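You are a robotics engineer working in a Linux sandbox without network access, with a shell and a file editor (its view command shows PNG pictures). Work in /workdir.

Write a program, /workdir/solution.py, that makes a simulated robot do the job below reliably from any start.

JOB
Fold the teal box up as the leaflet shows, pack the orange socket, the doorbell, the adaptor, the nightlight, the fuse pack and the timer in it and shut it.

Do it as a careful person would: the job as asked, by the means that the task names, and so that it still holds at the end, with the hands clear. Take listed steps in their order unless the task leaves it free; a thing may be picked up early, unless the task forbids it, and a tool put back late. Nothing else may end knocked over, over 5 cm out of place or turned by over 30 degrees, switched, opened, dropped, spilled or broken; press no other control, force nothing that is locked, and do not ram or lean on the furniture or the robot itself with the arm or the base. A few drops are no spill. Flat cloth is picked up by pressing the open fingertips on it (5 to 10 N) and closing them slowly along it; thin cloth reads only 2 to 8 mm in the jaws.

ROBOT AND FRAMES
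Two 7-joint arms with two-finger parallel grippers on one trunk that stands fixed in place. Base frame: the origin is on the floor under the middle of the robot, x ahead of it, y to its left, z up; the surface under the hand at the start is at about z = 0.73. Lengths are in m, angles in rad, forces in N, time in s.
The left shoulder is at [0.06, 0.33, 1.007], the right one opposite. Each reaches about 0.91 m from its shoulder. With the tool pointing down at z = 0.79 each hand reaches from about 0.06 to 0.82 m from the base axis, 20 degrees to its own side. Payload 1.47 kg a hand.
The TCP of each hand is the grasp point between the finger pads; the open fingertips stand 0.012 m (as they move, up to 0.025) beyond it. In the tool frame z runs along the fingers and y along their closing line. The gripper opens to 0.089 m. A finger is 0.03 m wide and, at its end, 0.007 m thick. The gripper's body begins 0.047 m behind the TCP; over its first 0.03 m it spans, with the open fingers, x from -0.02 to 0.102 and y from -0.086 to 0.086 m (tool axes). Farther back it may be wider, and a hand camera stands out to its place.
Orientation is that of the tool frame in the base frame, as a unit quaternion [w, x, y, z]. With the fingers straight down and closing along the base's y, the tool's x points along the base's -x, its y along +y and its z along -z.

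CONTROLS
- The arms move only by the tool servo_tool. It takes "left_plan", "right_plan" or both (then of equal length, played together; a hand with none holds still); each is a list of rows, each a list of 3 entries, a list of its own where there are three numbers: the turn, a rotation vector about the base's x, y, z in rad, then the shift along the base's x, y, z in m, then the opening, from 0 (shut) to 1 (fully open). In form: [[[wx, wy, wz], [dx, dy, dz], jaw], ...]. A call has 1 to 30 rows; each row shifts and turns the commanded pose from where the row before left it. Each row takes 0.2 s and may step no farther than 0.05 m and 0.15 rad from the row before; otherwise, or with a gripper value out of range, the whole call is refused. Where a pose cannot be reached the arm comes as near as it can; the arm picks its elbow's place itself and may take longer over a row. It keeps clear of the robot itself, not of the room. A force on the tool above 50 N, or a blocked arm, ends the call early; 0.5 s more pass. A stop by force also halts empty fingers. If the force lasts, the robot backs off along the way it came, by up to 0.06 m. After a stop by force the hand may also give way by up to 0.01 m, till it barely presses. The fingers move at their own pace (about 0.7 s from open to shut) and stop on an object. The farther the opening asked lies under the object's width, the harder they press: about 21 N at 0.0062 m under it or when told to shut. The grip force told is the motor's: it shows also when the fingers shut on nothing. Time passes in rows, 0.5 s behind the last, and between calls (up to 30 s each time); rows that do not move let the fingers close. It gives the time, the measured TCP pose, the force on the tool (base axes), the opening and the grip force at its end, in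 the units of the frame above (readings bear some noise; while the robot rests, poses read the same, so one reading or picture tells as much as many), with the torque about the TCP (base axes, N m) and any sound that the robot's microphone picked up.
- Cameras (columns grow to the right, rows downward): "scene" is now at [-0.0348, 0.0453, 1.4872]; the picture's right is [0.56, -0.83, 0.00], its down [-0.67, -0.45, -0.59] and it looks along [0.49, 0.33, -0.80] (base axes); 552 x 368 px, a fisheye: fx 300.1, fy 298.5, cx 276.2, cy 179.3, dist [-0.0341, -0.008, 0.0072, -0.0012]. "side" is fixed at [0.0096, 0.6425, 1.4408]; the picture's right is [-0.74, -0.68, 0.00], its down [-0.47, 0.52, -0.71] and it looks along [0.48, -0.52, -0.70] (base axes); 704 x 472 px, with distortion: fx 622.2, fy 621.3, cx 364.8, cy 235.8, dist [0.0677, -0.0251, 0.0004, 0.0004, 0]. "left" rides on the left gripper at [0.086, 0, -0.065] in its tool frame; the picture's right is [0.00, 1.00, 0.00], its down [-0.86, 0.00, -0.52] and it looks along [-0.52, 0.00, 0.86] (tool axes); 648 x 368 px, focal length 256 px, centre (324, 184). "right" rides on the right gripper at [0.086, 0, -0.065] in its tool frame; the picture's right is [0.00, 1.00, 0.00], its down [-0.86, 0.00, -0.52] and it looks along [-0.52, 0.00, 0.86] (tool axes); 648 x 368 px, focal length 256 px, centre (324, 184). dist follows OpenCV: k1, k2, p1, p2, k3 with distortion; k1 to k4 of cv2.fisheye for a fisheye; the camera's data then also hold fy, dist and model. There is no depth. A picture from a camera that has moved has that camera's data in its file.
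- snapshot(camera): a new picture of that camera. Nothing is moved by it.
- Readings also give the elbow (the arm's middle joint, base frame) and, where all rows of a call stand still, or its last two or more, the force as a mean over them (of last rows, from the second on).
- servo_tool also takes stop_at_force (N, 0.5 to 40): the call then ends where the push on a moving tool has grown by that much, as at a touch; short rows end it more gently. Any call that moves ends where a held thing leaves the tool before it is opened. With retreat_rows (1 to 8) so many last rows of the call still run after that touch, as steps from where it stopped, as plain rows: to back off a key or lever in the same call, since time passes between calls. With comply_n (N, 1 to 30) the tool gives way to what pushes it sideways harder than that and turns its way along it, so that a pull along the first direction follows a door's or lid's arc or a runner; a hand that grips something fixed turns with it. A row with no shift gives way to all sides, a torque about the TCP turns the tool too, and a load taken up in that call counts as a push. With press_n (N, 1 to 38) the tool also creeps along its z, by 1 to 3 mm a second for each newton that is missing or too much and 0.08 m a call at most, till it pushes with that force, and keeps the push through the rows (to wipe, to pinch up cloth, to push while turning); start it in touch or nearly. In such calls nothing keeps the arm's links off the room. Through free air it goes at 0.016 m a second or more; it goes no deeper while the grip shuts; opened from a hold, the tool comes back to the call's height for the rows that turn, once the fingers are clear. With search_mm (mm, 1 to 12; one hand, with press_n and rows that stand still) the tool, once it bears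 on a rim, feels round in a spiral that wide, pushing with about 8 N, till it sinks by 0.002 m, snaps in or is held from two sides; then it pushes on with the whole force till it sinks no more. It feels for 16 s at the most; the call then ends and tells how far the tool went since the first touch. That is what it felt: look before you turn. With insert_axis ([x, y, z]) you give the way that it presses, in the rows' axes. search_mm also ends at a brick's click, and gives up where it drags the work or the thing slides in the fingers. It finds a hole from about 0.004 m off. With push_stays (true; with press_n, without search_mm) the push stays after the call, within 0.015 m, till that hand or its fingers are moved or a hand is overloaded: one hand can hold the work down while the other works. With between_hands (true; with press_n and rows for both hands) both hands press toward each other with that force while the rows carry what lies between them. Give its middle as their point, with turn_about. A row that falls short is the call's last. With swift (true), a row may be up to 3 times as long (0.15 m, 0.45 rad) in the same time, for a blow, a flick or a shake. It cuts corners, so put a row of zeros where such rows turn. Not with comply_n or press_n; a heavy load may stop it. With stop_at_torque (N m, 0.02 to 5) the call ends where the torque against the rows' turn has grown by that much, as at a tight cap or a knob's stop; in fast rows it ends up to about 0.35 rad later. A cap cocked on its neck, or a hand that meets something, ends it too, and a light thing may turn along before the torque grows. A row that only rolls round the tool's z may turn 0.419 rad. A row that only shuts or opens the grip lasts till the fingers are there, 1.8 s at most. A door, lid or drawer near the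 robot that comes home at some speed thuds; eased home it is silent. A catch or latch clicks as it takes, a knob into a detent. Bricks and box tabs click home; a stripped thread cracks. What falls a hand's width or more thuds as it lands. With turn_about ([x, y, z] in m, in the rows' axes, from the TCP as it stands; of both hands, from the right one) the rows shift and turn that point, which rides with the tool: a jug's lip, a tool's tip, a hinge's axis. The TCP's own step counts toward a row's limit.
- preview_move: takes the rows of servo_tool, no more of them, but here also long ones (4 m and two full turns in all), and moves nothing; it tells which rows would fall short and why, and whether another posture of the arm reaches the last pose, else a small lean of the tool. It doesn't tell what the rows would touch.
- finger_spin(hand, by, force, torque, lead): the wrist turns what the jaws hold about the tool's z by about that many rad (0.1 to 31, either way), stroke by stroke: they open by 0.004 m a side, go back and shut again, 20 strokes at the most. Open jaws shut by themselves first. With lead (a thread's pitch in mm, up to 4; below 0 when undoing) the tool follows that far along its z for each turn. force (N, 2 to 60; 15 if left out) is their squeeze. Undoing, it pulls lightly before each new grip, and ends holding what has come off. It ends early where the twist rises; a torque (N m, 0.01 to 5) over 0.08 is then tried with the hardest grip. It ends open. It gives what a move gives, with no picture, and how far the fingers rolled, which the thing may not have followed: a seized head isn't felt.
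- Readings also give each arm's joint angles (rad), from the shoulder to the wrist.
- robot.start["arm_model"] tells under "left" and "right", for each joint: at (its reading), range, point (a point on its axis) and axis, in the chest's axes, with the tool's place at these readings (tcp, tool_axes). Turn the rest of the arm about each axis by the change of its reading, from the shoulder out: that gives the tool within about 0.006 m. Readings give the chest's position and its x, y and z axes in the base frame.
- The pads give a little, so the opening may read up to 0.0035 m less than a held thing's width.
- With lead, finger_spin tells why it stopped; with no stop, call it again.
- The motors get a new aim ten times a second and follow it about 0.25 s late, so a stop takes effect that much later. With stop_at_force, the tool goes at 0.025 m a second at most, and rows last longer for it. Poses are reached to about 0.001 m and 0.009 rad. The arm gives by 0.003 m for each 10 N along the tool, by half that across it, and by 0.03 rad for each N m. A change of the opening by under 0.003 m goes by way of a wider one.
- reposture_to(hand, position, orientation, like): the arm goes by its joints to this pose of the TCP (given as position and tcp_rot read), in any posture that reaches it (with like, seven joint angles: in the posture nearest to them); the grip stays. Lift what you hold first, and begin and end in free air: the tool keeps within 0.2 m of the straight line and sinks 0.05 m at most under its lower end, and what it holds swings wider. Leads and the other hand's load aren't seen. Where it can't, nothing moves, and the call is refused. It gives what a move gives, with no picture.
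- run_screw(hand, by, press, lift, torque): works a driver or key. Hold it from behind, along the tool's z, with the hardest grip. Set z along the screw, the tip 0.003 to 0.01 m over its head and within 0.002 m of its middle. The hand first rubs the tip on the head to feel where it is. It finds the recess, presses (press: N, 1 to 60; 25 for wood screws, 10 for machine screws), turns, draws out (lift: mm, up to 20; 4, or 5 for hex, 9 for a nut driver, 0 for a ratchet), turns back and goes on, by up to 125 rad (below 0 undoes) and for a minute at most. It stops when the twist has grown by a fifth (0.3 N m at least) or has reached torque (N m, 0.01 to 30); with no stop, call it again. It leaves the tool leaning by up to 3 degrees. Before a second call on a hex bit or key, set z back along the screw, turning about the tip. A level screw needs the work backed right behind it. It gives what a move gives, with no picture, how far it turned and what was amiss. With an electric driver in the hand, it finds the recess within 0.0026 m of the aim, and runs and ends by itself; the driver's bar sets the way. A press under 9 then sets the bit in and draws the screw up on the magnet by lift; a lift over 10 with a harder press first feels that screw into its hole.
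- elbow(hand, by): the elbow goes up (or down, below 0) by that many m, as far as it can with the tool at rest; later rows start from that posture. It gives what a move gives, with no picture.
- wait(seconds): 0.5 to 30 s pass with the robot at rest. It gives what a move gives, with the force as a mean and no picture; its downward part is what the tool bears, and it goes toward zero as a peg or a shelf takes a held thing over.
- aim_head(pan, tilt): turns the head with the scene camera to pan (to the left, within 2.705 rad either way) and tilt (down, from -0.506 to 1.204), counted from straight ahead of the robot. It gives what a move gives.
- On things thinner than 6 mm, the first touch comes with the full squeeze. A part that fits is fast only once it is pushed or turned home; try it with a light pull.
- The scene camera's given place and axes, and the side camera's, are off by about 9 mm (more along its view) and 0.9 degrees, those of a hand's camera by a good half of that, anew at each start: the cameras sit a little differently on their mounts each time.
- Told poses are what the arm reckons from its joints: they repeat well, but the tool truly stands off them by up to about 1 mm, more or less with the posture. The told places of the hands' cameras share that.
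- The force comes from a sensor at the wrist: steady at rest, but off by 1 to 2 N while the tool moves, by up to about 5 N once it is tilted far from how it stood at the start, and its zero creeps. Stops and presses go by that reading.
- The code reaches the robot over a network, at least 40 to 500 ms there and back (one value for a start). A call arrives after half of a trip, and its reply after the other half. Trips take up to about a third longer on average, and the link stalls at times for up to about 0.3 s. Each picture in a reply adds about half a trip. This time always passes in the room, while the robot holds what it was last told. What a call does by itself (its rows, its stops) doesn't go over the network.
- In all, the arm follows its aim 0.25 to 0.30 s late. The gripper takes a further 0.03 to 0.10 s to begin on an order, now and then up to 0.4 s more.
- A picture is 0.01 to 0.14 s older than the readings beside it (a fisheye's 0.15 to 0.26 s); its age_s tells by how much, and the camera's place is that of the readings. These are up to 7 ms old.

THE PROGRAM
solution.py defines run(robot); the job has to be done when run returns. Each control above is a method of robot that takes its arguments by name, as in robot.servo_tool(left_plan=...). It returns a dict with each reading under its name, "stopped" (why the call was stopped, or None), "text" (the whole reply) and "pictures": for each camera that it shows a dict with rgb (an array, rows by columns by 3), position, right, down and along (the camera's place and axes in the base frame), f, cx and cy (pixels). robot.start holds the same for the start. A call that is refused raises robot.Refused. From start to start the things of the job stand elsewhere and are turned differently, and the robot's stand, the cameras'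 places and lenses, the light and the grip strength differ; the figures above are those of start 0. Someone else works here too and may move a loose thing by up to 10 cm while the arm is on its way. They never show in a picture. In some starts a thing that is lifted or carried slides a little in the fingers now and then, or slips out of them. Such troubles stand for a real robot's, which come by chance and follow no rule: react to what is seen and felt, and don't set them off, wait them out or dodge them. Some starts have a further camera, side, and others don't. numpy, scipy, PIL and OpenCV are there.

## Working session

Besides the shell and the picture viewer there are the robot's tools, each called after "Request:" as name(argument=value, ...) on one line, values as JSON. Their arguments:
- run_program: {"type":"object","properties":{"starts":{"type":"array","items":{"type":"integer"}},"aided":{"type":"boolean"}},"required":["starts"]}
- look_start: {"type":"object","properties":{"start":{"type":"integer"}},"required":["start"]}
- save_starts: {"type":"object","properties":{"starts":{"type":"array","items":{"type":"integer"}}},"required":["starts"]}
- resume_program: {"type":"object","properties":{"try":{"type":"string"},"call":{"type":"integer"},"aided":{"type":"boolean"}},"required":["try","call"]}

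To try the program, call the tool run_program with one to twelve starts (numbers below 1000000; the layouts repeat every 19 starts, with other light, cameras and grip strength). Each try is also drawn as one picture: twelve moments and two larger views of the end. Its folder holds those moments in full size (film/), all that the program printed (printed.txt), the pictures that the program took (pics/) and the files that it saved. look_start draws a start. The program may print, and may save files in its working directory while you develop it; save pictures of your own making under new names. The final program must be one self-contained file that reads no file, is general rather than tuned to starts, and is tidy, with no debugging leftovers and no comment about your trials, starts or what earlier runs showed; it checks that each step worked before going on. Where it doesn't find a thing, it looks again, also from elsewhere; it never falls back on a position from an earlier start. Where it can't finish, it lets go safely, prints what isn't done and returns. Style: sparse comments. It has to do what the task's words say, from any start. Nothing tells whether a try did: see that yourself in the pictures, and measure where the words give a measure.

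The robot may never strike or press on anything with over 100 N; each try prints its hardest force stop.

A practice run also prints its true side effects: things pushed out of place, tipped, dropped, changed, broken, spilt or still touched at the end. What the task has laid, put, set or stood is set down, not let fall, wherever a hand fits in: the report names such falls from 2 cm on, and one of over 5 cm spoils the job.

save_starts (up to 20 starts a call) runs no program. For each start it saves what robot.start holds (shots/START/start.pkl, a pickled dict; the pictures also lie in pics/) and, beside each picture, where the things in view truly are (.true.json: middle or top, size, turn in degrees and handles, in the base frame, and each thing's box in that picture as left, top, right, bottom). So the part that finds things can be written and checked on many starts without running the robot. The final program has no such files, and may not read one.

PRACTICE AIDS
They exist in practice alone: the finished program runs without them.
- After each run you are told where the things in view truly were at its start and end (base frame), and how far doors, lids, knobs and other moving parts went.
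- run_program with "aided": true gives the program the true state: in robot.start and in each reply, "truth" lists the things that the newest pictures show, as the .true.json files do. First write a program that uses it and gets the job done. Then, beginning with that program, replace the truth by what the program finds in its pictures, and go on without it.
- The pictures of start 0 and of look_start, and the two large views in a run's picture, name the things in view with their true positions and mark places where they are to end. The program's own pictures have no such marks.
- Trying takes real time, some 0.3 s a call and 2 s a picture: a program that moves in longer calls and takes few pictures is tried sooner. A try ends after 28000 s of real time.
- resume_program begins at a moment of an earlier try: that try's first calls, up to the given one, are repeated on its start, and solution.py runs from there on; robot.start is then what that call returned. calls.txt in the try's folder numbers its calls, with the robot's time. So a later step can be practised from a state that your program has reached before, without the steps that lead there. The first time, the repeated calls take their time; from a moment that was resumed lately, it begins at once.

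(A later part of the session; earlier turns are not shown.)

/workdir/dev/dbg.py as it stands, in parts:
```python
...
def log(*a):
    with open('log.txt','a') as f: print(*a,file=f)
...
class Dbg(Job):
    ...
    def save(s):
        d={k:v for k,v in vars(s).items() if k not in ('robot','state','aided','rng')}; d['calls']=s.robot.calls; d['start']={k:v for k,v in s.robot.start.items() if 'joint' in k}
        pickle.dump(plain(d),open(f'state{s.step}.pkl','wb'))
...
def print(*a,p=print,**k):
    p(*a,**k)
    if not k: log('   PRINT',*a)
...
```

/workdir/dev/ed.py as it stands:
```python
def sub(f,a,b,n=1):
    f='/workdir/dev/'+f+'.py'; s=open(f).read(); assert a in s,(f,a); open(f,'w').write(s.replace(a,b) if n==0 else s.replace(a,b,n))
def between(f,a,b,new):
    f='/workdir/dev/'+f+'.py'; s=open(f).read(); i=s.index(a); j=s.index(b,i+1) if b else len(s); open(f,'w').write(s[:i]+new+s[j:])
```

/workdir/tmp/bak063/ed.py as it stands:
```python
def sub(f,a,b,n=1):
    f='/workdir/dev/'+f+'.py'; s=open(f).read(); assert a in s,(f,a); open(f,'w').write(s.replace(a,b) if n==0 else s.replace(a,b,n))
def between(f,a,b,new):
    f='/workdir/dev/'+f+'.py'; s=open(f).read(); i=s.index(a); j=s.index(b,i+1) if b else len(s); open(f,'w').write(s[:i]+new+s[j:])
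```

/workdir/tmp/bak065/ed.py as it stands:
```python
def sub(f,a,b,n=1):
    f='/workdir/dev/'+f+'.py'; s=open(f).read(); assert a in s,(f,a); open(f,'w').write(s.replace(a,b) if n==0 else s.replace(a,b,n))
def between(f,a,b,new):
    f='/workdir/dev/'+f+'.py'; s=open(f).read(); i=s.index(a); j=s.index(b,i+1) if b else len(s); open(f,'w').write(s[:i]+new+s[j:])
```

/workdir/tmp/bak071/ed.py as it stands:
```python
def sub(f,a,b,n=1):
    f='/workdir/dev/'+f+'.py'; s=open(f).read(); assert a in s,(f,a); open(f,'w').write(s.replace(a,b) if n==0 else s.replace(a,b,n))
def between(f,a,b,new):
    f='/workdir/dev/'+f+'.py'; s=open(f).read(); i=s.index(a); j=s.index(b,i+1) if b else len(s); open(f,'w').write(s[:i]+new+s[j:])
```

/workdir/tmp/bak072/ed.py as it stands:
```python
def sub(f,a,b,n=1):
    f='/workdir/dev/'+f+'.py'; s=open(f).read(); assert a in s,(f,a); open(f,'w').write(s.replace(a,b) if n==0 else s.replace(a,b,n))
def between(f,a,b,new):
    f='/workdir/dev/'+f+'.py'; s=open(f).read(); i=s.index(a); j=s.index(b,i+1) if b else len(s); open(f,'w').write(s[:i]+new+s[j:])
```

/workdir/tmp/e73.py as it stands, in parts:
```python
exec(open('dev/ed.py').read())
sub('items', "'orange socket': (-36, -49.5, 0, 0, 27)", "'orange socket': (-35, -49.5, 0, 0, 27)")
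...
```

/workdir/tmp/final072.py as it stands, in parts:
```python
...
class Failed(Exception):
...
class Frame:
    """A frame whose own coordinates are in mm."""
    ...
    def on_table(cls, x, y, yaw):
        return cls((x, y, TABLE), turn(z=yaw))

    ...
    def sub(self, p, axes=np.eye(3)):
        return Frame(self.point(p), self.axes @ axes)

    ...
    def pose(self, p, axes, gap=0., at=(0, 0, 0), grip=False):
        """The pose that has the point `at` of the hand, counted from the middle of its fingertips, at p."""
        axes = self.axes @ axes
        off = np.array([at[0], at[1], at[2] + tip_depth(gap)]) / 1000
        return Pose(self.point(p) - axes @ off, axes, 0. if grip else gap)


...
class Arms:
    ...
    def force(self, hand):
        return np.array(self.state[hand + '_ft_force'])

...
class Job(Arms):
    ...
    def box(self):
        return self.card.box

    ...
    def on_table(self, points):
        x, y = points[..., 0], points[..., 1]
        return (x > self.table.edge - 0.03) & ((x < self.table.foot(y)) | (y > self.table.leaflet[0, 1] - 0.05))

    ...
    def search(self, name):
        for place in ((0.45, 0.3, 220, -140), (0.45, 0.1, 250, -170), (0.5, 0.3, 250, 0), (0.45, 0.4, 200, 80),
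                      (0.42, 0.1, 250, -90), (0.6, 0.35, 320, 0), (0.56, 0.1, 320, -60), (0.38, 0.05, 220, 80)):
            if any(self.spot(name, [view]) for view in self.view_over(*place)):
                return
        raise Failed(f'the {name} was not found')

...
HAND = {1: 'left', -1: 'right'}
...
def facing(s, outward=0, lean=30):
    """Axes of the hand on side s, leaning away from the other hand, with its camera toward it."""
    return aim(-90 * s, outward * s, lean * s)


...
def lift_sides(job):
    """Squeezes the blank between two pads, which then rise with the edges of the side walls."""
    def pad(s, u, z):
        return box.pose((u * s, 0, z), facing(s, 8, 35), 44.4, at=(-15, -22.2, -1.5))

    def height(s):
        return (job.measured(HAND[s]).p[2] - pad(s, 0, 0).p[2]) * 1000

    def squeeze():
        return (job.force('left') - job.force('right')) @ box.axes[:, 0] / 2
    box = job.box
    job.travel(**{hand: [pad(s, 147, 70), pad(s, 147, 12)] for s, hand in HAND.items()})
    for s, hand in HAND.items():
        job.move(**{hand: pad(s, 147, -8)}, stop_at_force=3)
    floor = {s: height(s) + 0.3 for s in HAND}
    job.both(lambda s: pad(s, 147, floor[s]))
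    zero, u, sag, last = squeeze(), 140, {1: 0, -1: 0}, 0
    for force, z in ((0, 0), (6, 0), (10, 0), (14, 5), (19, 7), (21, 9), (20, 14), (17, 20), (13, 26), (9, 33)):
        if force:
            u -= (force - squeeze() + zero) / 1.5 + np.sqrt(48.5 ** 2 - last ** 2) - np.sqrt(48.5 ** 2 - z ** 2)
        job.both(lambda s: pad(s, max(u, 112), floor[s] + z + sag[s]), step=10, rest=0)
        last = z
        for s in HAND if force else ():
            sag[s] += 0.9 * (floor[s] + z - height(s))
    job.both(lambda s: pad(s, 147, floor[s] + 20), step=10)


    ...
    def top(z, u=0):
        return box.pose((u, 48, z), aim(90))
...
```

```bash
cd /workdir && grep lift_sides runs/071_start142/log.txt | sed 's/ J\[[^]]*\]//g' | cut -c1-200; python3 - <<'EOF'
import re,glob,numpy as np
for r in sorted(glob.glob('runs/071_start*')+glob.glob('runs/065_start*')):
    F=[]
    for l in open(r+'/log.txt'):
        if 'lift_sides' in l and l.count('F[')==2:
            F.append([[float(x) for x in m.split()] for m in re.findall(r'F\[([^]]*)\]',l)])
    if not F: continue
    F=np.array(F); n=np.linalg.norm(F,axis=2)
    i=n.max(1).argmax()
    print(r[-3:],len(F),'max',n.max(0).round(0),'at',i,F[i].round(0).tolist(),' sq',((F[:,0,0]-F[:,1,0])/2).round(0)[2:13].astype(int).tolist())
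EOF
```

```text
[62 117] lift_sides:1452 |l [128.1   1.2  41.2] e[-0.4  0.1  0. ] F[-0.2  0.1 -0.2] g44.8 |r [-128.7   -1.3   40.6] e[-0.2 -0.2 -0.6] F[-0.7 -0.4  0.4] g44.5
[63 119] lift_sides:1454 |l [128.1   0.5  30.8] e[0. 0. 0.] F[-0.  -0.2  0.6] g44.8 || touch
[64 120] lift_sides:1454 |r [-129.1   -2.    31.4] e[0. 0. 0.] F[-1.1 -1.4  2.3] g44.8 || touch
[65 121] lift_sides:1456 |l [128.2   0.7  30.8] e[-0.3 -0.4 -0.3] F[-0.3  0.6  0.4] g44.8 |r [-128.    -0.3   31.6] e[ 0.5  0.9 -0.1] F[-0.7 -0.8  0.4] g44.8
[66 122] lift_sides:1461 |l [121.2   1.3  30.8] e[-0.3  0.2 -0.3] F[-0.  -0.2 -0.3] g45.2 |r [-121.3   -0.7   31.3] e[ 0.2  0.4 -0.4] F[-0.9 -0.6  0.8] g44.8
[67 123] lift_sides:1461 |l [121.2   2.6  32.5] e[3.6 1.5 1.4] F[ 3.4  0.6 -0.6] g45.6 |r [-119.6    0.1   31.3] e[-2.   1.2 -0.4] F[-5.3 -1.7  3. ] g45.6
[68 124] lift_sides:1461 |l [120.5   3.4  32.3] e[6.8 2.3 2.5] F[ 8.3 -0.6 -0.3] g46.4 |r [-118.6    0.3   31. ] e[-4.9  1.4 -1.1] F[-9.  -0.7  2.4] g46.4
[69 125] lift_sides:1461 |l [120.3   5.4  38.2] e[10.5  4.3  4.4] F[12.3  0.3 -0.3] g47.1 |r [-117.3   -0.1   34.8] e[-7.5  1.  -2.9] F[-12.7  -0.7   0.1] g46.7
[70 126] lift_sides:1461 |l [119.3   7.2  39.7] e[14.3  6.1  5.8] F[17.3  0.9  0.8] g47.1 |r [-115.7   -0.    37.6] e[-10.6   1.1  -3.8] F[-18.   -1.5   1.3] g47.9
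[71 127] lift_sides:1461 |l [118.5   7.5  41.6] e[16.2  6.4  7.2] F[18.9  1.2  1. ] g47.5 |r [-114.9   -0.1   40. ] e[-12.5   1.   -4.4] F[-19.8  -1.2   1.4] g48.3
[72 128] lift_sides:1461 |l [117.2   7.7  46. ] e[16.7  6.6  7.9] F[19.5  0.4  2.5] g47.5 |r [-113.2    0.2   45.2] e[-12.6   1.4  -4.8] F[-20.8  -1.7   2.8] g48.3
[73 129] lift_sides:1461 |l [115.    7.2  50.8] e[14.7  6.1  7.5] F[17.3  1.7  3.3] g47.1 |r [-110.3    0.6   53.4] e[-10.    1.8  -3.1] F[-16.8  -1.6   4.4] g47.5
[74 130] lift_sides:1461 |l [112.5   7.3  56.7] e[12.9  6.1  7.2] F[14.   2.1  4. ] g46.7 |r [-106.9    0.7   59.6] e[-7.3  1.8 -1.3] F[-13.7  -1.4   5.1] g47.1
[75 131] lift_sides:1461 |l [107.7   6.4  63.5] e[10.4  5.3  6.6] F[10.3  2.2  4.2] g46.0 |r [-102.9    1.1   65.1] e[-5.6  2.2 -1.1] F[-10.8  -0.9   4.8] g46.7
[76 132] lift_sides:1465 |l [128.8   1.5  51.4] e[0.3 0.4 0.3] F[-0.  -0.1 -0.4] g44.5 |r [-128.1   -0.6   51.8] e[0.4 0.6 0.1] F[-0.5 -0.5  0.3] g44.8
130 13 max [20. 20.] at 7 [[20.0, 1.0, 1.0], [-20.0, -0.0, 1.0]]  sq [1, 5, 8, 13, 16, 20, 19, 17, 13, 10, -1]
131 13 max [21. 20.] at 7 [[20.0, 0.0, 1.0], [-20.0, 0.0, 1.0]]  sq [0, 5, 8, 12, 16, 20, 20, 16, 14, 10, 0]
132 13 max [20. 21.] at 7 [[20.0, 1.0, 1.0], [-21.0, 1.0, 1.0]]  sq [1, 5, 10, 13, 17, 20, 20, 18, 14, 10, 0]
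133 13 max [20. 20.] at 7 [[20.0, -1.0, 1.0], [-20.0, 0.0, 1.0]]  sq [1, 5, 9, 13, 17, 20, 19, 17, 14, 10, 0]
134 13 max [20. 20.] at 8 [[19.0, 0.0, 2.0], [-20.0, 1.0, 2.0]]  sq [1, 5, 9, 13, 17, 20, 20, 17, 14, 11, 0]
135 13 max [22. 20.] at 7 [[21.0, 0.0, 2.0], [-20.0, -0.0, 1.0]]  sq [1, 5, 10, 13, 17, 21, 20, 18, 14, 11, 1]
136 13 max [21. 20.] at 7 [[20.0, -2.0, 2.0], [-20.0, -1.0, 1.0]]  sq [1, 6, 9, 13, 18, 20, 20, 17, 14, 11, 0]
137 13 max [20. 21.] at 8 [[19.0, -0.0, 3.0], [-21.0, -1.0, 2.0]]  sq [2, 6, 9, 13, 17, 20, 20, 17, 15, 10, 0]
138 13 max [19. 20.] at 8 [[18.0, 0.0, 4.0], [-20.0, -1.0, 3.0]]  sq [0, 4, 9, 12, 16, 19, 19, 16, 14, 10, -1]
139 13 max [20. 20.] at 8 [[20.0, -0.0, 3.0], [-20.0, -1.0, 4.0]]  sq [0, 4, 8, 12, 16, 20, 20, 17, 14, 10, 0]
140 13 max [20. 20.] at 7 [[20.0, 0.0, 1.0], [-20.0, -0.0, 1.0]]  sq [0, 4, 8, 13, 16, 20, 19, 17, 14, 10, 0]
142 13 max [20. 21.] at 8 [[20.0, 0.0, 2.0], [-21.0, -2.0, 3.0]]  sq [0, 4, 9, 12, 18, 19, 20, 17, 14, 11, 0]
143 13 max [19. 19.] at 7 [[19.0, 0.0, 1.0], [-19.0, -0.0, 1.0]]  sq [1, 4, 9, 13, 17, 19, 19, 17, 13, 10, 0]
144 13 max [19. 19.] at 7 [[19.0, 1.0, -0.0], [-19.0, 0.0, 4.0]]  sq [0, 4, 8, 12, 16, 19, 18, 17, 14, 10, 0]
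145 13 max [20. 20.] at 8 [[20.0, 0.0, 3.0], [-20.0, -2.0, 2.0]]  sq [1, 4, 8, 13, 16, 19, 20, 17, 13, 10, 0]
146 13 max [20. 21.] at 8 [[20.0, 0.0, 3.0], [-21.0, -0.0, 2.0]]  sq [0, 5, 8, 15, 18, 20, 20, 17, 13, 11, 0]
147 13 max [20. 21.] at 8 [[20.0, 0.0, 3.0], [-20.0, -1.0, 3.0]]  sq [2, 6, 9, 13, 17, 20, 20, 17, 14, 10, 0]
148 13 max [20. 20.] at 7 [[20.0, 1.0, 0.0], [-20.0, -0.0, 1.0]]  sq [0, 4, 9, 12, 16, 20, 19, 16, 13, 10, -1]
149 13 max [19. 20.] at 8 [[19.0, 1.0, 3.0], [-20.0, -1.0, 3.0]]  sq [0, 5, 9, 12, 16, 19, 20, 16, 14, 10, 0]
150 13 max [21. 20.] at 7 [[21.0, -0.0, 1.0], [-20.0, -1.0, 0.0]]  sq [1, 5, 9, 13, 17, 20, 20, 18, 14, 10, 1]
151 13 max [20. 20.] at 8 [[20.0, -0.0, 3.0], [-20.0, -0.0, 3.0]]  sq [0, 5, 9, 13, 17, 20, 20, 17, 14, 10, 0]
159 13 max [18. 19.] at 8 [[18.0, 0.0, 2.0], [-18.0, -3.0, 3.0]]  sq [-1, 3, 8, 11, 15, 18, 18, 15, 14, 8, -1]
160 13 max [20. 21.] at 7 [[20.0, 0.0, 1.0], [-21.0, -1.0, 1.0]]  sq [6, 6, 5, 12, 17, 20, 19, 18, 14, 11, 0]
```

```bash
cd /workdir && python3 - <<'EOF'
from PIL import Image, ImageDraw
r='runs/073_start179/'
L=['pics/120_left.png','pics/121_right.png','pics/144_left.png','pics/145_right.png']
W=Image.new('RGB',(2*648,2*368))
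for k,f in enumerate(L):
    im=Image.open(r+f).convert('RGB'); ImageDraw.Draw(im).text((5,5),f,fill='yellow'); W.paste(im,((k%2)*648,(k//2)*368))
W.save('tmp/a179.png')
EOF
```

```text
(no output)
```

View /workdir/tmp/a179.png

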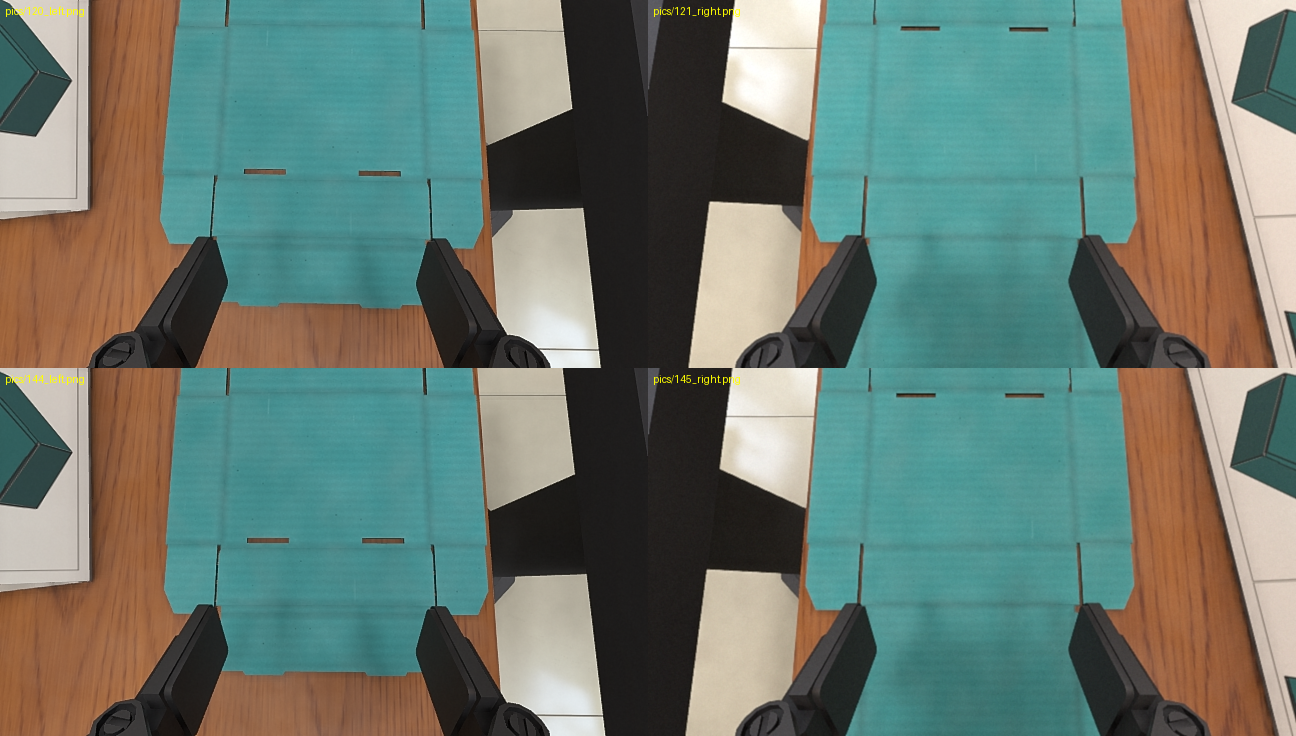

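```bash
cd /workdir && cmp solution.py tmp/final072.py && cat > solution.py <<'EOF'
def run(robot):
    s = robot.start
    for h in ('left', 'right'):
        print(h, s[h + '_position'], s[h + '_ft_force'], s[h + '_finger_gap'])
    print(s['text'][:300])
EOF
```

```text
(no output)
```

Request:
resume_program(try="073_start179", call=107)

```text
start 179: the program ran to its end; ended at 179 s after 0 calls; force stops 0; side effects: none; picture: runs/074_start179/film.png
truly, at the start (base frame, m): teal box middle [0.486, -0.101, 0.731], turned -175.0 degrees; orange socket middle [0.351, 0.178, 0.74], turned -78.0 degrees; teal box inside top [0.486, -0.102, 0.733], turned -175.0 degrees; doorbell middle [0.589, 0.111, 0.74], turned -89.0 degrees; adaptor middle [0.427, 0.145, 0.74], turned 151.0 degrees; nightlight middle [0.709, 0.194, 0.74], turned -143.0 degrees; fuse pack middle [0.474, 0.288, 0.74], turned -175.0 degrees; timer middle [0.54, 0.338, 0.74], turned 21.0 degrees; teal box right side middle [0.371, -0.111, 0.731], turned to 0.0 degrees (shut 90.0, open 0.0); teal box back wall middle [0.495, -0.199, 0.731], turned to -0.0 degrees (shut 90.0, open 0.0); teal box front wall middle [0.478, -0.002, 0.731], turned to -0.0 degrees (shut 90.0, open 0.0); teal box right back ear middle [0.379, -0.209, 0.731], turned to 0.0 degrees (shut 90.0, open 0.0); teal box right front ear middle [0.362, -0.011, 0.731], turned to -0.0 degrees (shut 90.0, open 0.0); teal box wall top middle [0.475, 0.026, 0.731], turned to -0.0 degrees (shut 90.0, open 0.0); teal box left side middle [0.602, -0.091, 0.731], turned to 0.0 degrees (shut 90.0, open 0.0); teal box inner wall middle [0.473, 0.053, 0.731], turned to -0.0 degrees (shut 90.0, open 0.0)
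truly, at the end (base frame, m): teal box middle [0.436, -0.002, 0.732], turned -179.0 degrees; orange socket middle [0.353, 0.274, 0.74], turned 0.0 degrees; teal box inside top [0.436, -0.003, 0.733], turned -179.0 degrees; doorbell middle [0.611, 0.277, 0.74], turned -90.0 degrees; adaptor middle [0.422, 0.357, 0.74], turned 135.0 degrees; nightlight middle [0.724, 0.274, 0.74], turned 90.0 degrees; fuse pack middle [0.474, 0.288, 0.74], turned -175.0 degrees; timer middle [0.54, 0.338, 0.74], turned 21.0 degrees; teal box right side middle [0.32, -0.003, 0.732], turned to 0.0 degrees (shut 90.0, open 0.0); teal box left side middle [0.552, 0.0, 0.732], turned to -0.0 degrees (shut 90.0, open 0.0); teal box right front ear middle [0.319, 0.097, 0.732], turned to 0.0 degrees (shut 90.0, open 0.0); teal box right back ear middle [0.321, -0.101, 0.732], turned to 0.0 degrees (shut 90.0, open 0.0); teal box left back ear middle [0.553, -0.099, 0.732], turned to 0.0 degrees (shut 90.0, open 0.0); teal box left front ear middle [0.551, 0.099, 0.732], turned to 0.0 degrees (shut 90.0, open 0.0); teal box back wall middle [0.437, -0.1, 0.732], turned to -0.0 degrees (shut 90.0, open 0.0); teal box front wall middle [0.435, 0.097, 0.732], turned to 0.0 degrees (shut 90.0, open 0.0)
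truly, parts that move: teal box right side turns from 90 (shut) to 0 (open) degrees: 0 at the start, 0 to 0 on the way, 0 at the end; teal box back wall turns from 90 (shut) to 0 (open) degrees: -0 at the start, -0 to -0 on the way, -0 at the end; teal box front wall turns from 90 (shut) to 0 (open) degrees: -0 at the start, -0 to -0 on the way, 0 at the end; teal box right back ear turns from 90 (shut) to 0 (open) degrees: 0 at the start, 0 to 0 on the way, 0 at the end; teal box right front ear turns from 90 (shut) to 0 (open) degrees: -0 at the start, -0 to -0 on the way, 0 at the end; teal box wall top turns from 90 (shut) to 0 (open) degrees: -0 at the start, -0.1 to -0 on the way, -0 at the end; teal box left side turns from 90 (shut) to 0 (open) degrees: 0 at the start, 0 to 0 on the way, -0 at the end; teal box inner wall turns from 90 (shut) to 0 (open) degrees: -0 at the start, -0 to 0.1 on the way, 0 at the end
left [0.5486, 0.0004, 0.7685] [-0.6, 0.2, -0.8] 0.0447
right [0.3175, -0.0012, 0.7589] [-26.9, 6.2, -22.5] 0.0483
time_s: 178.6
left_position: [0.5486, 0.0004, 0.7685]
left_tcp_rot: [0.261, 0.673, -0.673, 0.163]
left_ft_force: [-0.6, 0.2, -0.8]
left_torque: [-0.1, -0.07, 0.04]
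left_finger_gap: 0.0447
left_gripper_force: 0.1
left_joint angles: [0.197, 0.663, 0.269, 1.834, 0.754, 0.689, -1.768]
left_elbow: [0.273
```

```bash
cd /workdir && cp tmp/final072.py solution.py && python3 - <<'EOF'
import re,glob,numpy as np,sys
sys.path.insert(0,'.')
import solution as S
z0=(S.Frame.on_table(0,0,0).pose((0,0,0),S.facing(1,8,35),44.4,at=(-15,-22.2,-1.5)).p[2]-S.TABLE)*1000
print('z0',z0)
for r in sorted(glob.glob('runs/071_start*')+glob.glob('runs/065_start*')+glob.glob('runs/064_start*')+glob.glob('runs/063_start*')):
    try: L=[l for l in open(r+'/log.txt') if 'lift_sides' in l]
    except OSError: continue
    if len(L)<3: continue
    z=[float(re.search(r'\|[lr] \[([^]]*)\]',l)[1].split()[2])-z0 for l in L[1:3]]
    s=int(r.split('start')[1])
    print(f'{s}/{s%19}: {z[0]:.1f} {z[1]:.1f}', '' if all('touch' in l for l in L[1:3]) else 'NO TOUCH', end=' | ')
EOF
echo; grep lift_sides runs/071_start160/log.txt | sed 's/ J\[[^]]*\]//g' | cut -c1-170 | head -9; grep -E "slide_blank" runs/071_start160/log.txt | sed 's/ J\[[^]]*\]//g' | cut -c1-170 | head -4;  sed -n 165,180p dev/dbg.py
```

```text
z0 29.188942365702133
106/11: 2.2 2.0  | 107/12: 1.6 1.7  | 108/13: 1.6 -1.8  | 109/14: 2.2 1.8  | 110/15: 1.9 2.2  | 111/16: 2.2 1.9  | 112/17: 2.0 1.9  | 113/18: -1.6 1.9  | 114/0: 1.9 2.5  | 115/1: 1.9 1.6  | 116/2: 1.3 2.2  | 117/3: 2.1 2.0  | 118/4: 2.1 2.3  | 119/5: 2.5 1.9  | 120/6: 1.6 2.1  | 121/7: 1.5 1.9  | 122/8: 1.9 2.1  | 123/9: 2.6 1.9  | 124/10: 2.0 2.0  | 125/11: 2.1 2.1  | 126/12: 2.5 1.9  | 127/13: 2.2 -2.0  | 128/14: 2.2 1.7  | 129/15: 2.1 2.4  | 130/16: 2.3 1.7  | 131/17: 1.9 2.0  | 132/18: 1.9 1.9  | 133/0: 2.0 2.1  | 134/1: 2.2 2.0  | 135/2: 2.1 2.3  | 136/3: 2.4 2.0  | 137/4: 1.6 2.0  | 138/5: 2.1 2.6  | 139/6: 1.3 2.4  | 140/7: 2.5 2.2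  | 142/9: 1.6 2.2  | 143/10: 2.0 1.8  | 144/11: 2.3 1.8  | 145/12: 2.4 1.9  | 146/13: 1.9 -1.6  | 147/14: 2.1 1.8  | 148/15: 2.4 2.2  | 149/16: 1.9 1.9  | 150/17: 1.9 2.6  | 151/18: 2.4 1.9  | 159/7: 1.7 2.0  | 160/8: 1.4 1.6  | 
[112 201] lift_sides:1452 |l [128.6   1.   41.3] e[ 0.1 -0.1  0.1] F[0.1 0.1 0.1] g44.4 |r [-128.6   -0.8   41.3] e[-0.2  0.3  0.1] F[ 0.2 -0.1 -0.1] g44.8 || right hand 
[113 202] lift_sides:1454 |l [128.4   1.2  30.6] e[0. 0. 0.] F[-0.2  0.3  0.5] g44.4 || touch
[114 204] lift_sides:1454 |r [-129.    -1.4   30.8] e[0. 0. 0.] F[-0.2 -0.9  1.6] g44.8 || touch
[115 205] lift_sides:1456 |l [128.3   1.   30.6] e[-0.2 -0.1 -0.3] F[-0.7  0.   0.6] g44.4 |r [-128.5   -1.2   30.9] e[-0.1 -0.1 -0.2] F[-1.7 -0.4  0.8] g45.2
[116 206] lift_sides:1461 |l [121.3   1.   30.7] e[-0.2 -0.1 -0.2] F[0.  0.5 0.1] g44.4 |r [-127.2   -0.6   30.4] e[-5.8  0.5 -0.7] F[-11.6  -1.3   4.7] g46.8
[117 207] lift_sides:1461 |l [121.2   0.7  30.9] e[ 0.1 -0.4  0. ] F[ 0.2  0.2 -0.1] g44.4 |r [-127.2   -0.6   30.4] e[-6.2  0.5 -0.7] F[-11.6  -1.8   5.1] g46.8
[118 208] lift_sides:1461 |l [121.8   2.6  32.2] e[3.8 1.5 1.3] F[ 4.5  0.1 -0.3] g45.2 |r [-119.4   -0.9   31.3] e[-1.5  0.3 -0.4] F[-4.6 -0.2  0. ] g45.6
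[119 209] lift_sides:1461 |l [120.5   5.1  38.5] e[9.4 4.  3.8] F[12.1  0.5  0.2] g46.8 |r [-117.7   -0.2   33.5] e[-6.7  1.  -3.1] F[-12.3  -0.2  -0.4] g46.8
[120 211] lift_sides:1461 |l [119.4   5.9  40.1] e[13.4  4.8  5.7] F[16.8  1.   1. ] g47.6 |r [-115.7    0.2   37. ] e[-9.8  1.4 -3.9] F[-16.8  -0.3  -0.1] g47.6
[102 182] slide_blank:1420 |l [ -0.2 157.7  38.9] e[-0.2  0.2 -0.3] F[ 0.1 -0.  -0.2] g35.6 |r [  -0.3 -281.5   38.2] e[-0.3  1.1 -1. ] F[ 0.4  0.1 -0.1] g36.0
[103 183] slide_blank:1422 |l [ -0.3 158.   26.9] e[0. 0. 0.] F[-0.6  0.3  1. ] g35.6 || touch
[104 185] slide_blank:1422 |r [  -0.1 -282.5   27.7] e[0. 0. 0.] F[-0.2 -0.1  0.9] g36.0 || touch
[105 187] slide_blank:1424 |l [  0.6 192.3  24.7] e[0.6 1.8 0.4] F[-0.3  2.8  1.9] g35.6 |r [   0.3 -316.8   24.9] e[ 0.3 -1.2 -0.2] F[ 0.4 -2.8  0.3] g36.0
        name=str(name); handle(job,drop,name); clear_space(job); log('   CLEARED',space_cleared(job))
if TEST_TUMBLE: STEPS=STEPS[:2]+(('tumble',tumble,lambda j:True),)
def run(robot):
    job=Dbg(robot)
    try:
        for k in range(job.step,min(UNTIL if UNTIL>0 else job.step-UNTIL,len(STEPS))):
            job.step=k; job.save(); name,act,check=STEPS[k]; log(f'== {k} {name} call {job.robot.calls} t {job.state["time_s"]:.0f}')
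            def checked(job):
                ok=check(job)
                if not ok: log('   NOT DONE')
                return ok
            carry_out(job,name,act,checked)
            if k==0: log('   table',round(job.table.edge,3),job.table.line*1000,job.table.leaflet[0]*1000,job.mounts.values,job.box.origin*1000,job.box.yaw)
        job.step=k+1; job.save(); log('== END',job.robot.calls,job.state['time_s'])
    except Exception as e:
        log('== FAILED',repr(e) if isinstance(e,Failed) else traceback.format_exc()); job.refresh(('side','scene','left','right')); job.let_go()
```

```bash
cd /workdir && cat > tmp/e74.py <<'EOF'
exec(open('dev/ed.py').read())
sub('fold', '''    """Squeezes the blank between two pads, which then rise with the edges of the side walls."""
''', '''    """Squeezes the blank between two pads, which then rise with the edges of the side walls.
    A finger that has sunk beyond the table's edge is first brought back to the level of the top."""
''')
sub('fold', '''    floor = {s: height(s) + 0.3 for s in HAND}
''', '''    floor = {s: height(s) + 0.3 if height(s) > 0.8 else 2.4 for s in HAND}
''')
sub('fold', '''        last = z
        for s in HAND if force else ():
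''', '''        if abs((job.force('left') + job.force('right')) @ box.axes[:, 0]) > 17:
            raise Failed('a finger is caught on something other than the blank')
        last = z
        for s in HAND if force else ():
''')
EOF
python3 tmp/e74.py && dev/mk until=4 tries=4
```

```text
(no output)
```

Request:
run_program(starts=[179,198,217,236,184])

```text
start 179: the program ran to its end; ended at 205 s after 124 calls; force stops 0; side effects: none; picture: runs/075_start179/film.png
truly, at the start (base frame, m): teal box middle [0.486, -0.101, 0.731], turned -175.0 degrees; orange socket middle [0.351, 0.178, 0.74], turned -78.0 degrees; teal box inside top [0.486, -0.102, 0.733], turned -175.0 degrees; doorbell middle [0.589, 0.111, 0.74], turned -89.0 degrees; adaptor middle [0.427, 0.145, 0.74], turned 151.0 degrees; nightlight middle [0.709, 0.194, 0.74], turned -143.0 degrees; fuse pack middle [0.474, 0.288, 0.74], turned -175.0 degrees; timer middle [0.54, 0.338, 0.74], turned 21.0 degrees; teal box right side middle [0.371, -0.111, 0.731], turned to 0.0 degrees (shut 90.0, open 0.0); teal box back wall middle [0.495, -0.199, 0.731], turned to -0.0 degrees (shut 90.0, open 0.0); teal box front wall middle [0.478, -0.002, 0.731], turned to -0.0 degrees (shut 90.0, open 0.0); teal box right back ear middle [0.379, -0.209, 0.731], turned to 0.0 degrees (shut 90.0, open 0.0); teal box right front ear middle [0.362, -0.011, 0.731], turned to -0.0 degrees (shut 90.0, open 0.0); teal box wall top middle [0.475, 0.026, 0.731], turned to -0.0 degrees (shut 90.0, open 0.0); teal box left side middle [0.602, -0.091, 0.731], turned to 0.0 degrees (shut 90.0, open 0.0); teal box inner wall middle [0.473, 0.053, 0.731], turned to -0.0 degrees (shut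 90.0, open 0.0)
truly, at the end (base frame, m): teal box middle [0.441, -0.001, 0.732], turned -180.0 degrees; orange socket middle [0.356, 0.275, 0.74], turned 0.0 degrees; teal box inside top [0.441, -0.003, 0.733], turned -180.0 degrees; doorbell middle [0.594, 0.272, 0.74], turned 45.0 degrees; adaptor middle [0.422, 0.357, 0.74], turned 135.0 degrees; nightlight middle [0.724, 0.275, 0.74], turned 90.0 degrees; fuse pack middle [0.474, 0.288, 0.74], turned -175.0 degrees; timer middle [0.572, 0.384, 0.74], turned 21.0 degrees; teal box wall top middle [0.44, 0.126, 0.732], turned to -0.0 degrees (shut 90.0, open 0.0); teal box inner wall middle [0.44, 0.153, 0.732], turned to 0.0 degrees (shut 90.0, open 0.0); teal box back wall middle [0.442, -0.1, 0.732], turned to -0.0 degrees (shut 90.0, open 0.0); teal box front wall middle [0.44, 0.098, 0.732], turned to 0.0 degrees (shut 90.0, open 0.0); teal box lid middle [0.442, -0.193, 0.732], turned to 0.0 degrees (shut 90.0, open 0.0); teal box left front ear middle [0.555, 0.1, 0.739], turned to 0.0 degrees (shut 90.0, open 0.0); teal box left back ear middle [0.556, -0.099, 0.739], turned to 0.1 degrees (shut 90.0, open 0.0); teal box right back ear middle [0.327, -0.1, 0.739], turned to 0.1 degrees (shut 90.0, open 0.0)
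truly, parts that move: teal box right side turns from 90 (shut) to 0 (open) degrees: 0 at the start, 0 to 45.1 on the way, 18.8 at the end; teal box back wall turns from 90 (shut) to 0 (open) degrees: -0 at the start, -0.2 to -0 on the way, -0 at the end; teal box front wall turns from 90 (shut) to 0 (open) degrees: -0 at the start, -0 to -0 on the way, 0 at the end; teal box right back ear turns from 90 (shut) to 0 (open) degrees: 0 at the start, 0 to 0.1 on the way, 0.1 at the end; teal box right front ear turns from 90 (shut) to 0 (open) degrees: -0 at the start, -0 to -0 on the way, 0 at the end; teal box wall top turns from 90 (shut) to 0 (open) degrees: -0 at the start, -0 to -0 on the way, -0 at the end; teal box left side turns from 90 (shut) to 0 (open) degrees: 0 at the start, 0 to 41.7 on the way, 17.2 at the end; teal box inner wall turns from 90 (shut) to 0 (open) degrees: -0 at the start, -0 to 0.1 on the way, 0 at the end

start 198: the program ran to its end; ended at 207 s after 123 calls; force stops 0; side effects: none; picture: runs/075_start198/film.png
truly, at the start (base frame, m): teal box middle [0.486, -0.101, 0.731], turned -175.0 degrees; orange socket middle [0.351, 0.178, 0.74], turned -78.0 degrees; teal box inside top [0.486, -0.102, 0.733], turned -175.0 degrees; doorbell middle [0.589, 0.111, 0.74], turned -89.0 degrees; adaptor middle [0.427, 0.145, 0.74], turned 151.0 degrees; nightlight middle [0.709, 0.194, 0.74], turned -143.0 degrees; fuse pack middle [0.474, 0.288, 0.74], turned -175.0 degrees; timer middle [0.54, 0.338, 0.74], turned 21.0 degrees; teal box front wall middle [0.478, -0.002, 0.731], turned to -0.0 degrees (shut 90.0, open 0.0); teal box wall top middle [0.475, 0.026, 0.731], turned to -0.0 degrees (shut 90.0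, open 0.0); teal box inner wall middle [0.473, 0.053, 0.731], turned to -0.0 degrees (shut 90.0, open 0.0); teal box right front ear middle [0.362, -0.011, 0.731], turned to -0.0 degrees (shut 90.0, open 0.0); teal box right side middle [0.371, -0.111, 0.731], turned to 0.0 degrees (shut 90.0, open 0.0); teal box left front ear middle [0.593, 0.009, 0.731], turned to -0.0 degrees (shut 90.0, open 0.0); teal box left side middle [0.602, -0.091, 0.731], turned to 0.0 degrees (shut 90.0, open 0.0); teal box back wall middle [0.495, -0.199, 0.731], turned to -0.0 degrees (shut 90.0, open 0.0)
truly, at the end (base frame, m): teal box middle [0.44, 0.001, 0.732], turned -179.0 degrees; orange socket middle [0.355, 0.275, 0.74], turned 0.0 degrees; teal box inside top [0.44, -0.001, 0.733], turned -179.0 degrees; doorbell middle [0.611, 0.278, 0.74], turned -90.0 degrees; adaptor middle [0.422, 0.357, 0.74], turned 135.0 degrees; nightlight middle [0.723, 0.275, 0.74], turned 90.0 degrees; fuse pack middle [0.474, 0.288, 0.74], turned -175.0 degrees; timer middle [0.54, 0.338, 0.74], turned 21.0 degrees; teal box wall top middle [0.438, 0.127, 0.732], turned to -0.0 degrees (shut 90.0, open 0.0); teal box inner wall middle [0.437, 0.155, 0.732], turned to 0.0 degrees (shut 90.0, open 0.0); teal box front wall middle [0.438, 0.099, 0.732], turned to 0.0 degrees (shut 90.0, open 0.0); teal box back wall middle [0.442, -0.098, 0.732], turned to -0.0 degrees (shut 90.0, open 0.0); teal box lid middle [0.444, -0.192, 0.732], turned to 0.0 degrees (shut 90.0, open 0.0); teal box left front ear middle [0.553, 0.103, 0.738], turned to 0.0 degrees (shut 90.0, open 0.0); teal box left back ear middle [0.557, -0.095, 0.738], turned to 0.0 degrees (shut 90.0, open 0.0); teal box right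 back ear middle [0.327, -0.1, 0.739], turned to 0.1 degrees (shut 90.0, open 0.0)
truly, parts that move: teal box front wall turns from 90 (shut) to 0 (open) degrees: -0 at the start, -0 to 0.1 on the way, 0 at the end; teal box wall top turns from 90 (shut) to 0 (open) degrees: -0 at the start, -0 to -0 on the way, -0 at the end; teal box inner wall turns from 90 (shut) to 0 (open) degrees: -0 at the start, -0 to 0.1 on the way, 0 at the end; teal box right front ear turns from 90 (shut) to 0 (open) degrees: -0 at the start, -0 to -0 on the way, 0 at the end; teal box right side turns from 90 (shut) to 0 (open) degrees: 0 at the start, 0 to 43.6 on the way, 17.4 at the end; teal box left front ear turns from 90 (shut) to 0 (open) degrees: -0 at the start, -0 to -0 on the way, 0 at the end; teal box left side turns from 90 (shut) to 0 (open) degrees: 0 at the start, 0 to 41.9 on the way, 16.5 at the end; teal box back wall turns from 90 (shut) to 0 (open) degrees: -0 at the start, -0.1 to -0 on the way, -0 at the end

start 217: the program ran to its end; ended at 202 s after 123 calls; force stops 0; side effects: none; picture: runs/075_start217/film.png
truly, at the start (base frame, m): teal box middle [0.486, -0.1, 0.731], turned -175.0 degrees; orange socket middle [0.351, 0.178, 0.74], turned -78.0 degrees; teal box inside top [0.486, -0.102, 0.733], turned -175.0 degrees; doorbell middle [0.588, 0.111, 0.74], turned -89.0 degrees; adaptor middle [0.427, 0.145, 0.74], turned 151.0 degrees; nightlight middle [0.709, 0.194, 0.74], turned -143.0 degrees; fuse pack middle [0.473, 0.288, 0.74], turned -175.0 degrees; timer middle [0.54, 0.338, 0.74], turned 21.0 degrees; teal box front wall middle [0.478, -0.002, 0.731], turned to -0.0 degrees (shut 90.0, open 0.0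); teal box wall top middle [0.475, 0.026, 0.731], turned to -0.0 degrees (shut 90.0, open 0.0); teal box right side middle [0.371, -0.111, 0.731], turned to 0.0 degrees (shut 90.0, open 0.0); teal box right front ear middle [0.362, -0.011, 0.731], turned to -0.0 degrees (shut 90.0, open 0.0); teal box inner wall middle [0.473, 0.053, 0.731], turned to -0.0 degrees (shut 90.0, open 0.0); teal box back wall middle [0.495, -0.199, 0.731], turned to -0.0 degrees (shut 90.0, open 0.0); teal box left side middle [0.602, -0.09, 0.731], turned to 0.0 degrees (shut 90.0, open 0.0); teal box left front ear middle [0.593, 0.009, 0.731], turned to -0.0 degrees (shut 90.0, open 0.0)
truly, at the end (base frame, m): teal box middle [0.446, -0.001, 0.732], turned -180.0 degrees; orange socket middle [0.354, 0.275, 0.74], turned 0.0 degrees; teal box inside top [0.446, -0.003, 0.733], turned -180.0 degrees; doorbell middle [0.595, 0.274, 0.74], turned 45.0 degrees; adaptor middle [0.423, 0.358, 0.74], turned 135.0 degrees; nightlight middle [0.722, 0.269, 0.74], turned 45.0 degrees; fuse pack middle [0.473, 0.288, 0.74], turned -175.0 degrees; timer middle [0.54, 0.338, 0.74], turned 21.0 degrees; teal box wall top middle [0.446, 0.126, 0.732], turned to 0.0 degrees (shut 90.0, open 0.0); teal box inner wall middle [0.446, 0.153, 0.732], turned to 0.0 degrees (shut 90.0, open 0.0); teal box back wall middle [0.446, -0.1, 0.732], turned to -0.0 degrees (shut 90.0, open 0.0); teal box front wall middle [0.446, 0.098, 0.732], turned to 0.0 degrees (shut 90.0, open 0.0); teal box lid middle [0.447, -0.193, 0.732], turned to 0.0 degrees (shut 90.0, open 0.0); teal box left front ear middle [0.561, 0.099, 0.739], turned to 0.0 degrees (shut 90.0, open 0.0); teal box left back ear middle [0.561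, -0.099, 0.739], turned to 0.1 degrees (shut 90.0, open 0.0); teal box right back ear middle [0.332, -0.099, 0.74], turned to 0.1 degrees (shut 90.0, open 0.0)
truly, parts that move: teal box front wall turns from 90 (shut) to 0 (open) degrees: -0 at the start, -0 to 0.1 on the way, 0 at the end; teal box wall top turns from 90 (shut) to 0 (open) degrees: -0 at the start, -0 to -0 on the way, 0 at the end; teal box right side turns from 90 (shut) to 0 (open) degrees: 0 at the start, 0 to 46.3 on the way, 19.3 at the end; teal box right front ear turns from 90 (shut) to 0 (open) degrees: -0 at the start, -0 to -0 on the way, 0 at the end; teal box inner wall turns from 90 (shut) to 0 (open) degrees: -0 at the start, -0 to -0 on the way, 0 at the end; teal box back wall turns from 90 (shut) to 0 (open) degrees: -0 at the start, -0.4 to -0 on the way, -0 at the end; teal box left side turns from 90 (shut) to 0 (open) degrees: 0 at the start, 0 to 42.6 on the way, 17.2 at the end; teal box left front ear turns from 90 (shut) to 0 (open) degrees: -0 at the start, -0 to -0 on the way, 0 at the end

start 236: the program ran to its end; ended at 240 s after 137 calls; force stops 0; side effects: none; picture: runs/075_start236/film.png
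truly, at the start (base frame, m): teal box middle [0.486, -0.101, 0.731], turned -175.0 degrees; orange socket middle [0.351, 0.178, 0.74], turned -78.0 degrees; teal box inside top [0.486, -0.102, 0.733], turned -175.0 degrees; doorbell middle [0.589, 0.111, 0.74], turned -89.0 degrees; adaptor middle [0.427, 0.145, 0.74], turned 151.0 degrees; nightlight middle [0.709, 0.194, 0.74], turned -143.0 degrees; fuse pack middle [0.474, 0.288, 0.74], turned -175.0 degrees; timer middle [0.54, 0.338, 0.74], turned 21.0 degrees; teal box right front ear middle [0.362, -0.011, 0.731], turned to -0.0 degrees (shut 90.0, open 0.0); teal box right side middle [0.371, -0.111, 0.731], turned to 0.0 degrees (shut 90.0, open 0.0); teal box front wall middle [0.478, -0.002, 0.731], turned to -0.0 degrees (shut 90.0, open 0.0); teal box wall top middle [0.475, 0.026, 0.731], turned to -0.0 degrees (shut 90.0, open 0.0); teal box inner wall middle [0.473, 0.053, 0.731], turned to -0.0 degrees (shut 90.0, open 0.0); teal box right back ear middle [0.379, -0.209, 0.731], turned to 0.0 degrees (shut 90.0, open 0.0); teal box back wall middle [0.495, -0.199, 0.731], turned to -0.0 degrees (shut 90.0, open 0.0); teal box left front ear middle [0.593, 0.009, 0.731], turned to -0.0 degrees (shut 90.0, open 0.0)
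truly, at the end (base frame, m): teal box middle [0.449, 0.0, 0.731], turned -179.0 degrees; orange socket middle [0.355, 0.274, 0.74], turned 0.0 degrees; teal box inside top [0.449, -0.001, 0.733], turned -179.0 degrees; doorbell middle [0.594, 0.274, 0.74], turned 45.0 degrees; adaptor middle [0.421, 0.357, 0.74], turned 135.0 degrees; nightlight middle [0.72, 0.281, 0.74], turned 135.0 degrees; fuse pack middle [0.474, 0.288, 0.74], turned -175.0 degrees; timer middle [0.54, 0.338, 0.74], turned 21.0 degrees; teal box wall top middle [0.447, 0.127, 0.732], turned to -0.0 degrees (shut 90.0, open 0.0); teal box inner wall middle [0.447, 0.154, 0.732], turned to 0.0 degrees (shut 90.0, open 0.0); teal box front wall middle [0.448, 0.099, 0.732], turned to 0.2 degrees (shut 90.0, open 0.0); teal box back wall middle [0.451, -0.098, 0.732], turned to 0.0 degrees (shut 90.0, open 0.0); teal box lid middle [0.452, -0.192, 0.732], turned to -0.0 degrees (shut 90.0, open 0.0); teal box right back ear middle [0.336, -0.099, 0.739], turned to 0.1 degrees (shut 90.0, open 0.0); teal box right front ear middle [0.333, 0.099, 0.739], turned to 0.0 degrees (shut 90.0, open 0.0); teal box left front ear middle [0.563, 0.102, 0.738], turned to 0.0 degrees (shut 90.0, open 0.0)
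truly, parts that move: teal box right front ear turns from 90 (shut) to 0 (open) degrees: -0 at the start, -0 to -0 on the way, 0 at the end; teal box right side turns from 90 (shut) to 0 (open) degrees: 0 at the start, 0 to 44.7 on the way, 17.6 at the end; teal box front wall turns from 90 (shut) to 0 (open) degrees: -0 at the start, -0 to 0.2 on the way, 0.2 at the end; teal box wall top turns from 90 (shut) to 0 (open) degrees: -0 at the start, -0.1 to -0 on the way, -0 at the end; teal box inner wall turns from 90 (shut) to 0 (open) degrees: -0 at the start, -0 to -0 on the way, 0 at the end; teal box right back ear turns from 90 (shut) to 0 (open) degrees: 0 at the start, 0 to 0.1 on the way, 0.1 at the end; teal box back wall turns from 90 (shut) to 0 (open) degrees: -0 at the start, -0.5 to -0 on the way, 0 at the end; teal box left front ear turns from 90 (shut) to 0 (open) degrees: -0 at the start, -0 to -0 on the way, 0 at the end

start 184: the program ran to its end; ended at 223 s after 142 calls; force stops 0; side effects: none; picture: runs/075_start184/film.png
truly, at the start (base frame, m): teal box middle [0.41, -0.159, 0.732], turned -157.0 degrees; orange socket middle [0.334, 0.068, 0.74], turned -52.0 degrees; teal box inside top [0.411, -0.16, 0.733], turned -157.0 degrees; doorbell middle [0.49, 0.074, 0.74], turned -61.0 degrees; adaptor middle [0.481, 0.16, 0.74], turned -17.0 degrees; nightlight middle [0.54, 0.254, 0.74], turned -79.0 degrees; fuse pack middle [0.382, 0.199, 0.74], turned 5.0 degrees; timer middle [0.576, 0.052, 0.74], turned 31.0 degrees; teal box left side middle [0.517, -0.114, 0.732], turned to -0.0 degrees (shut 90.0, open 0.0); teal box back wall middle [0.448, -0.25, 0.732], turned to -0.1 degrees (shut 90.0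, open 0.0); teal box front wall middle [0.372, -0.068, 0.732], turned to -0.0 degrees (shut 90.0, open 0.0); teal box left back ear middle [0.555, -0.205, 0.732], turned to -0.0 degrees (shut 90.0, open 0.0); teal box wall top middle [0.361, -0.042, 0.732], turned to 0.0 degrees (shut 90.0, open 0.0); teal box left front ear middle [0.479, -0.022, 0.732], turned to -0.0 degrees (shut 90.0, open 0.0); teal box right side middle [0.303, -0.203, 0.732], turned to -0.0 degrees (shut 90.0, open 0.0); teal box inner wall middle [0.351, -0.017, 0.732], turned to 0.0 degrees (shut 90.0, open 0.0)
truly, at the end (base frame, m): teal box middle [0.379, 0.0, 0.732], turned -179.0 degrees; orange socket middle [0.311, 0.291, 0.74], turned -90.0 degrees; teal box inside top [0.379, -0.001, 0.733], turned -179.0 degrees; doorbell middle [0.64, 0.277, 0.74], turned -45.0 degrees; adaptor middle [0.476, 0.297, 0.74], turned 0.0 degrees; nightlight middle [0.54, 0.254, 0.74], turned -79.0 degrees; fuse pack middle [0.384, 0.276, 0.74], turned 0.0 degrees; timer middle [0.572, 0.351, 0.74], turned 90.0 degrees; teal box wall top middle [0.376, 0.127, 0.732], turned to -0.0 degrees (shut 90.0, open 0.0); teal box inner wall middle [0.375, 0.154, 0.732], turned to 0.0 degrees (shut 90.0, open 0.0); teal box front wall middle [0.376, 0.099, 0.732], turned to 0.1 degrees (shut 90.0, open 0.0); teal box back wall middle [0.381, -0.098, 0.732], turned to -0.0 degrees (shut 90.0, open 0.0); teal box lid middle [0.383, -0.192, 0.732], turned to 0.0 degrees (shut 90.0, open 0.0); teal box left front ear middle [0.491, 0.103, 0.738], turned to 0.0 degrees (shut 90.0, open 0.0); teal box right back ear middle [0.266, -0.1, 0.739], turned to 0.1 degrees (shut 90.0, open 0.0); teal box left back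 ear middle [0.496, -0.095, 0.738], turned to 0.1 degrees (shut 90.0, open 0.0)
truly, parts that move: teal box left side turns from 90 (shut) to 0 (open) degrees: -0 at the start, -0 to 41.8 on the way, 16.4 at the end; teal box back wall turns from 90 (shut) to 0 (open) degrees: -0.1 at the start, -0.2 to 0 on the way, -0 at the end; teal box front wall turns from 90 (shut) to 0 (open) degrees: -0 at the start, -0 to 0.1 on the way, 0.1 at the end; teal box left back ear turns from 90 (shut) to 0 (open) degrees: -0 at the start, -0 to 0.1 on the way, 0.1 at the end; teal box wall top turns from 90 (shut) to 0 (open) degrees: 0 at the start, -0.1 to 0 on the way, -0 at the end; teal box left front ear turns from 90 (shut) to 0 (open) degrees: -0 at the start, -0 to -0 on the way, 0 at the end; teal box right side turns from 90 (shut) to 0 (open) degrees: -0 at the start, -0 to 43.3 on the way, 17.3 at the end; teal box inner wall turns from 90 (shut) to 0 (open) degrees: 0 at the start, 0 to 0.1 on the way, 0 at the end
```

```bash
cd /workdir && python3 - <<'EOF'
import re,glob,numpy as np
for r in sorted(glob.glob('runs/075_start*')):
    A=open(r+'/log.txt').read().splitlines()
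    L=[l for l in A if 'lift_sides' in l]
    z=[float(re.search(r'\|[lr] \[([^]]*)\]',l)[1].split()[2])-29.19 for l in L[1:3]]
    F=np.array([[[float(x) for x in m.split()] for m in re.findall(r'F\[([^]]*)\]',l)] for l in L if l.count('F[')==2])
    print(r[-3:],len(L),np.round(z,1),'L',F[1:,0,0].round(0).astype(int).tolist(),'R',F[1:,1,0].round(0).astype(int).tolist(), [l[:80] for l in A if 'NOT DONE' in l or 'PRINT' in l])
EOF
```

```text
179 15 [1.2 0.9] L [0, 0, -1, 4, 7, 16, 18, 19, 17, 14, 10, 0] R [0, -5, -8, -13, -17, -16, -20, -20, -17, -14, -9, 0] []
184 15 [ 0.8 -1.7] L [2, 2, 6, 10, 15, 18, 22, 22, 19, 15, 13, 2] R [-1, -1, -6, -10, -14, -18, -21, -20, -18, -13, -11, -1] []
198 15 [1.8 0.7] L [0, 2, 6, 10, 12, 17, 20, 20, 18, 15, 11, 0] R [0, -1, -5, -8, -12, -17, -20, -19, -17, -13, -9, 0] []
217 15 [2.  2.2] L [-1, 0, 3, 8, 11, 15, 19, 18, 16, 14, 10, -1] R [-1, -1, -6, -10, -13, -17, -21, -20, -17, -15, -10, -1] []
236 15 [2.4 1.1] L [0, 0, 0, 0, 12, 17, 19, 19, 16, 14, 10, 0] R [0, -9, -9, -14, -12, -17, -19, -20, -17, -14, -10, 0] []
```

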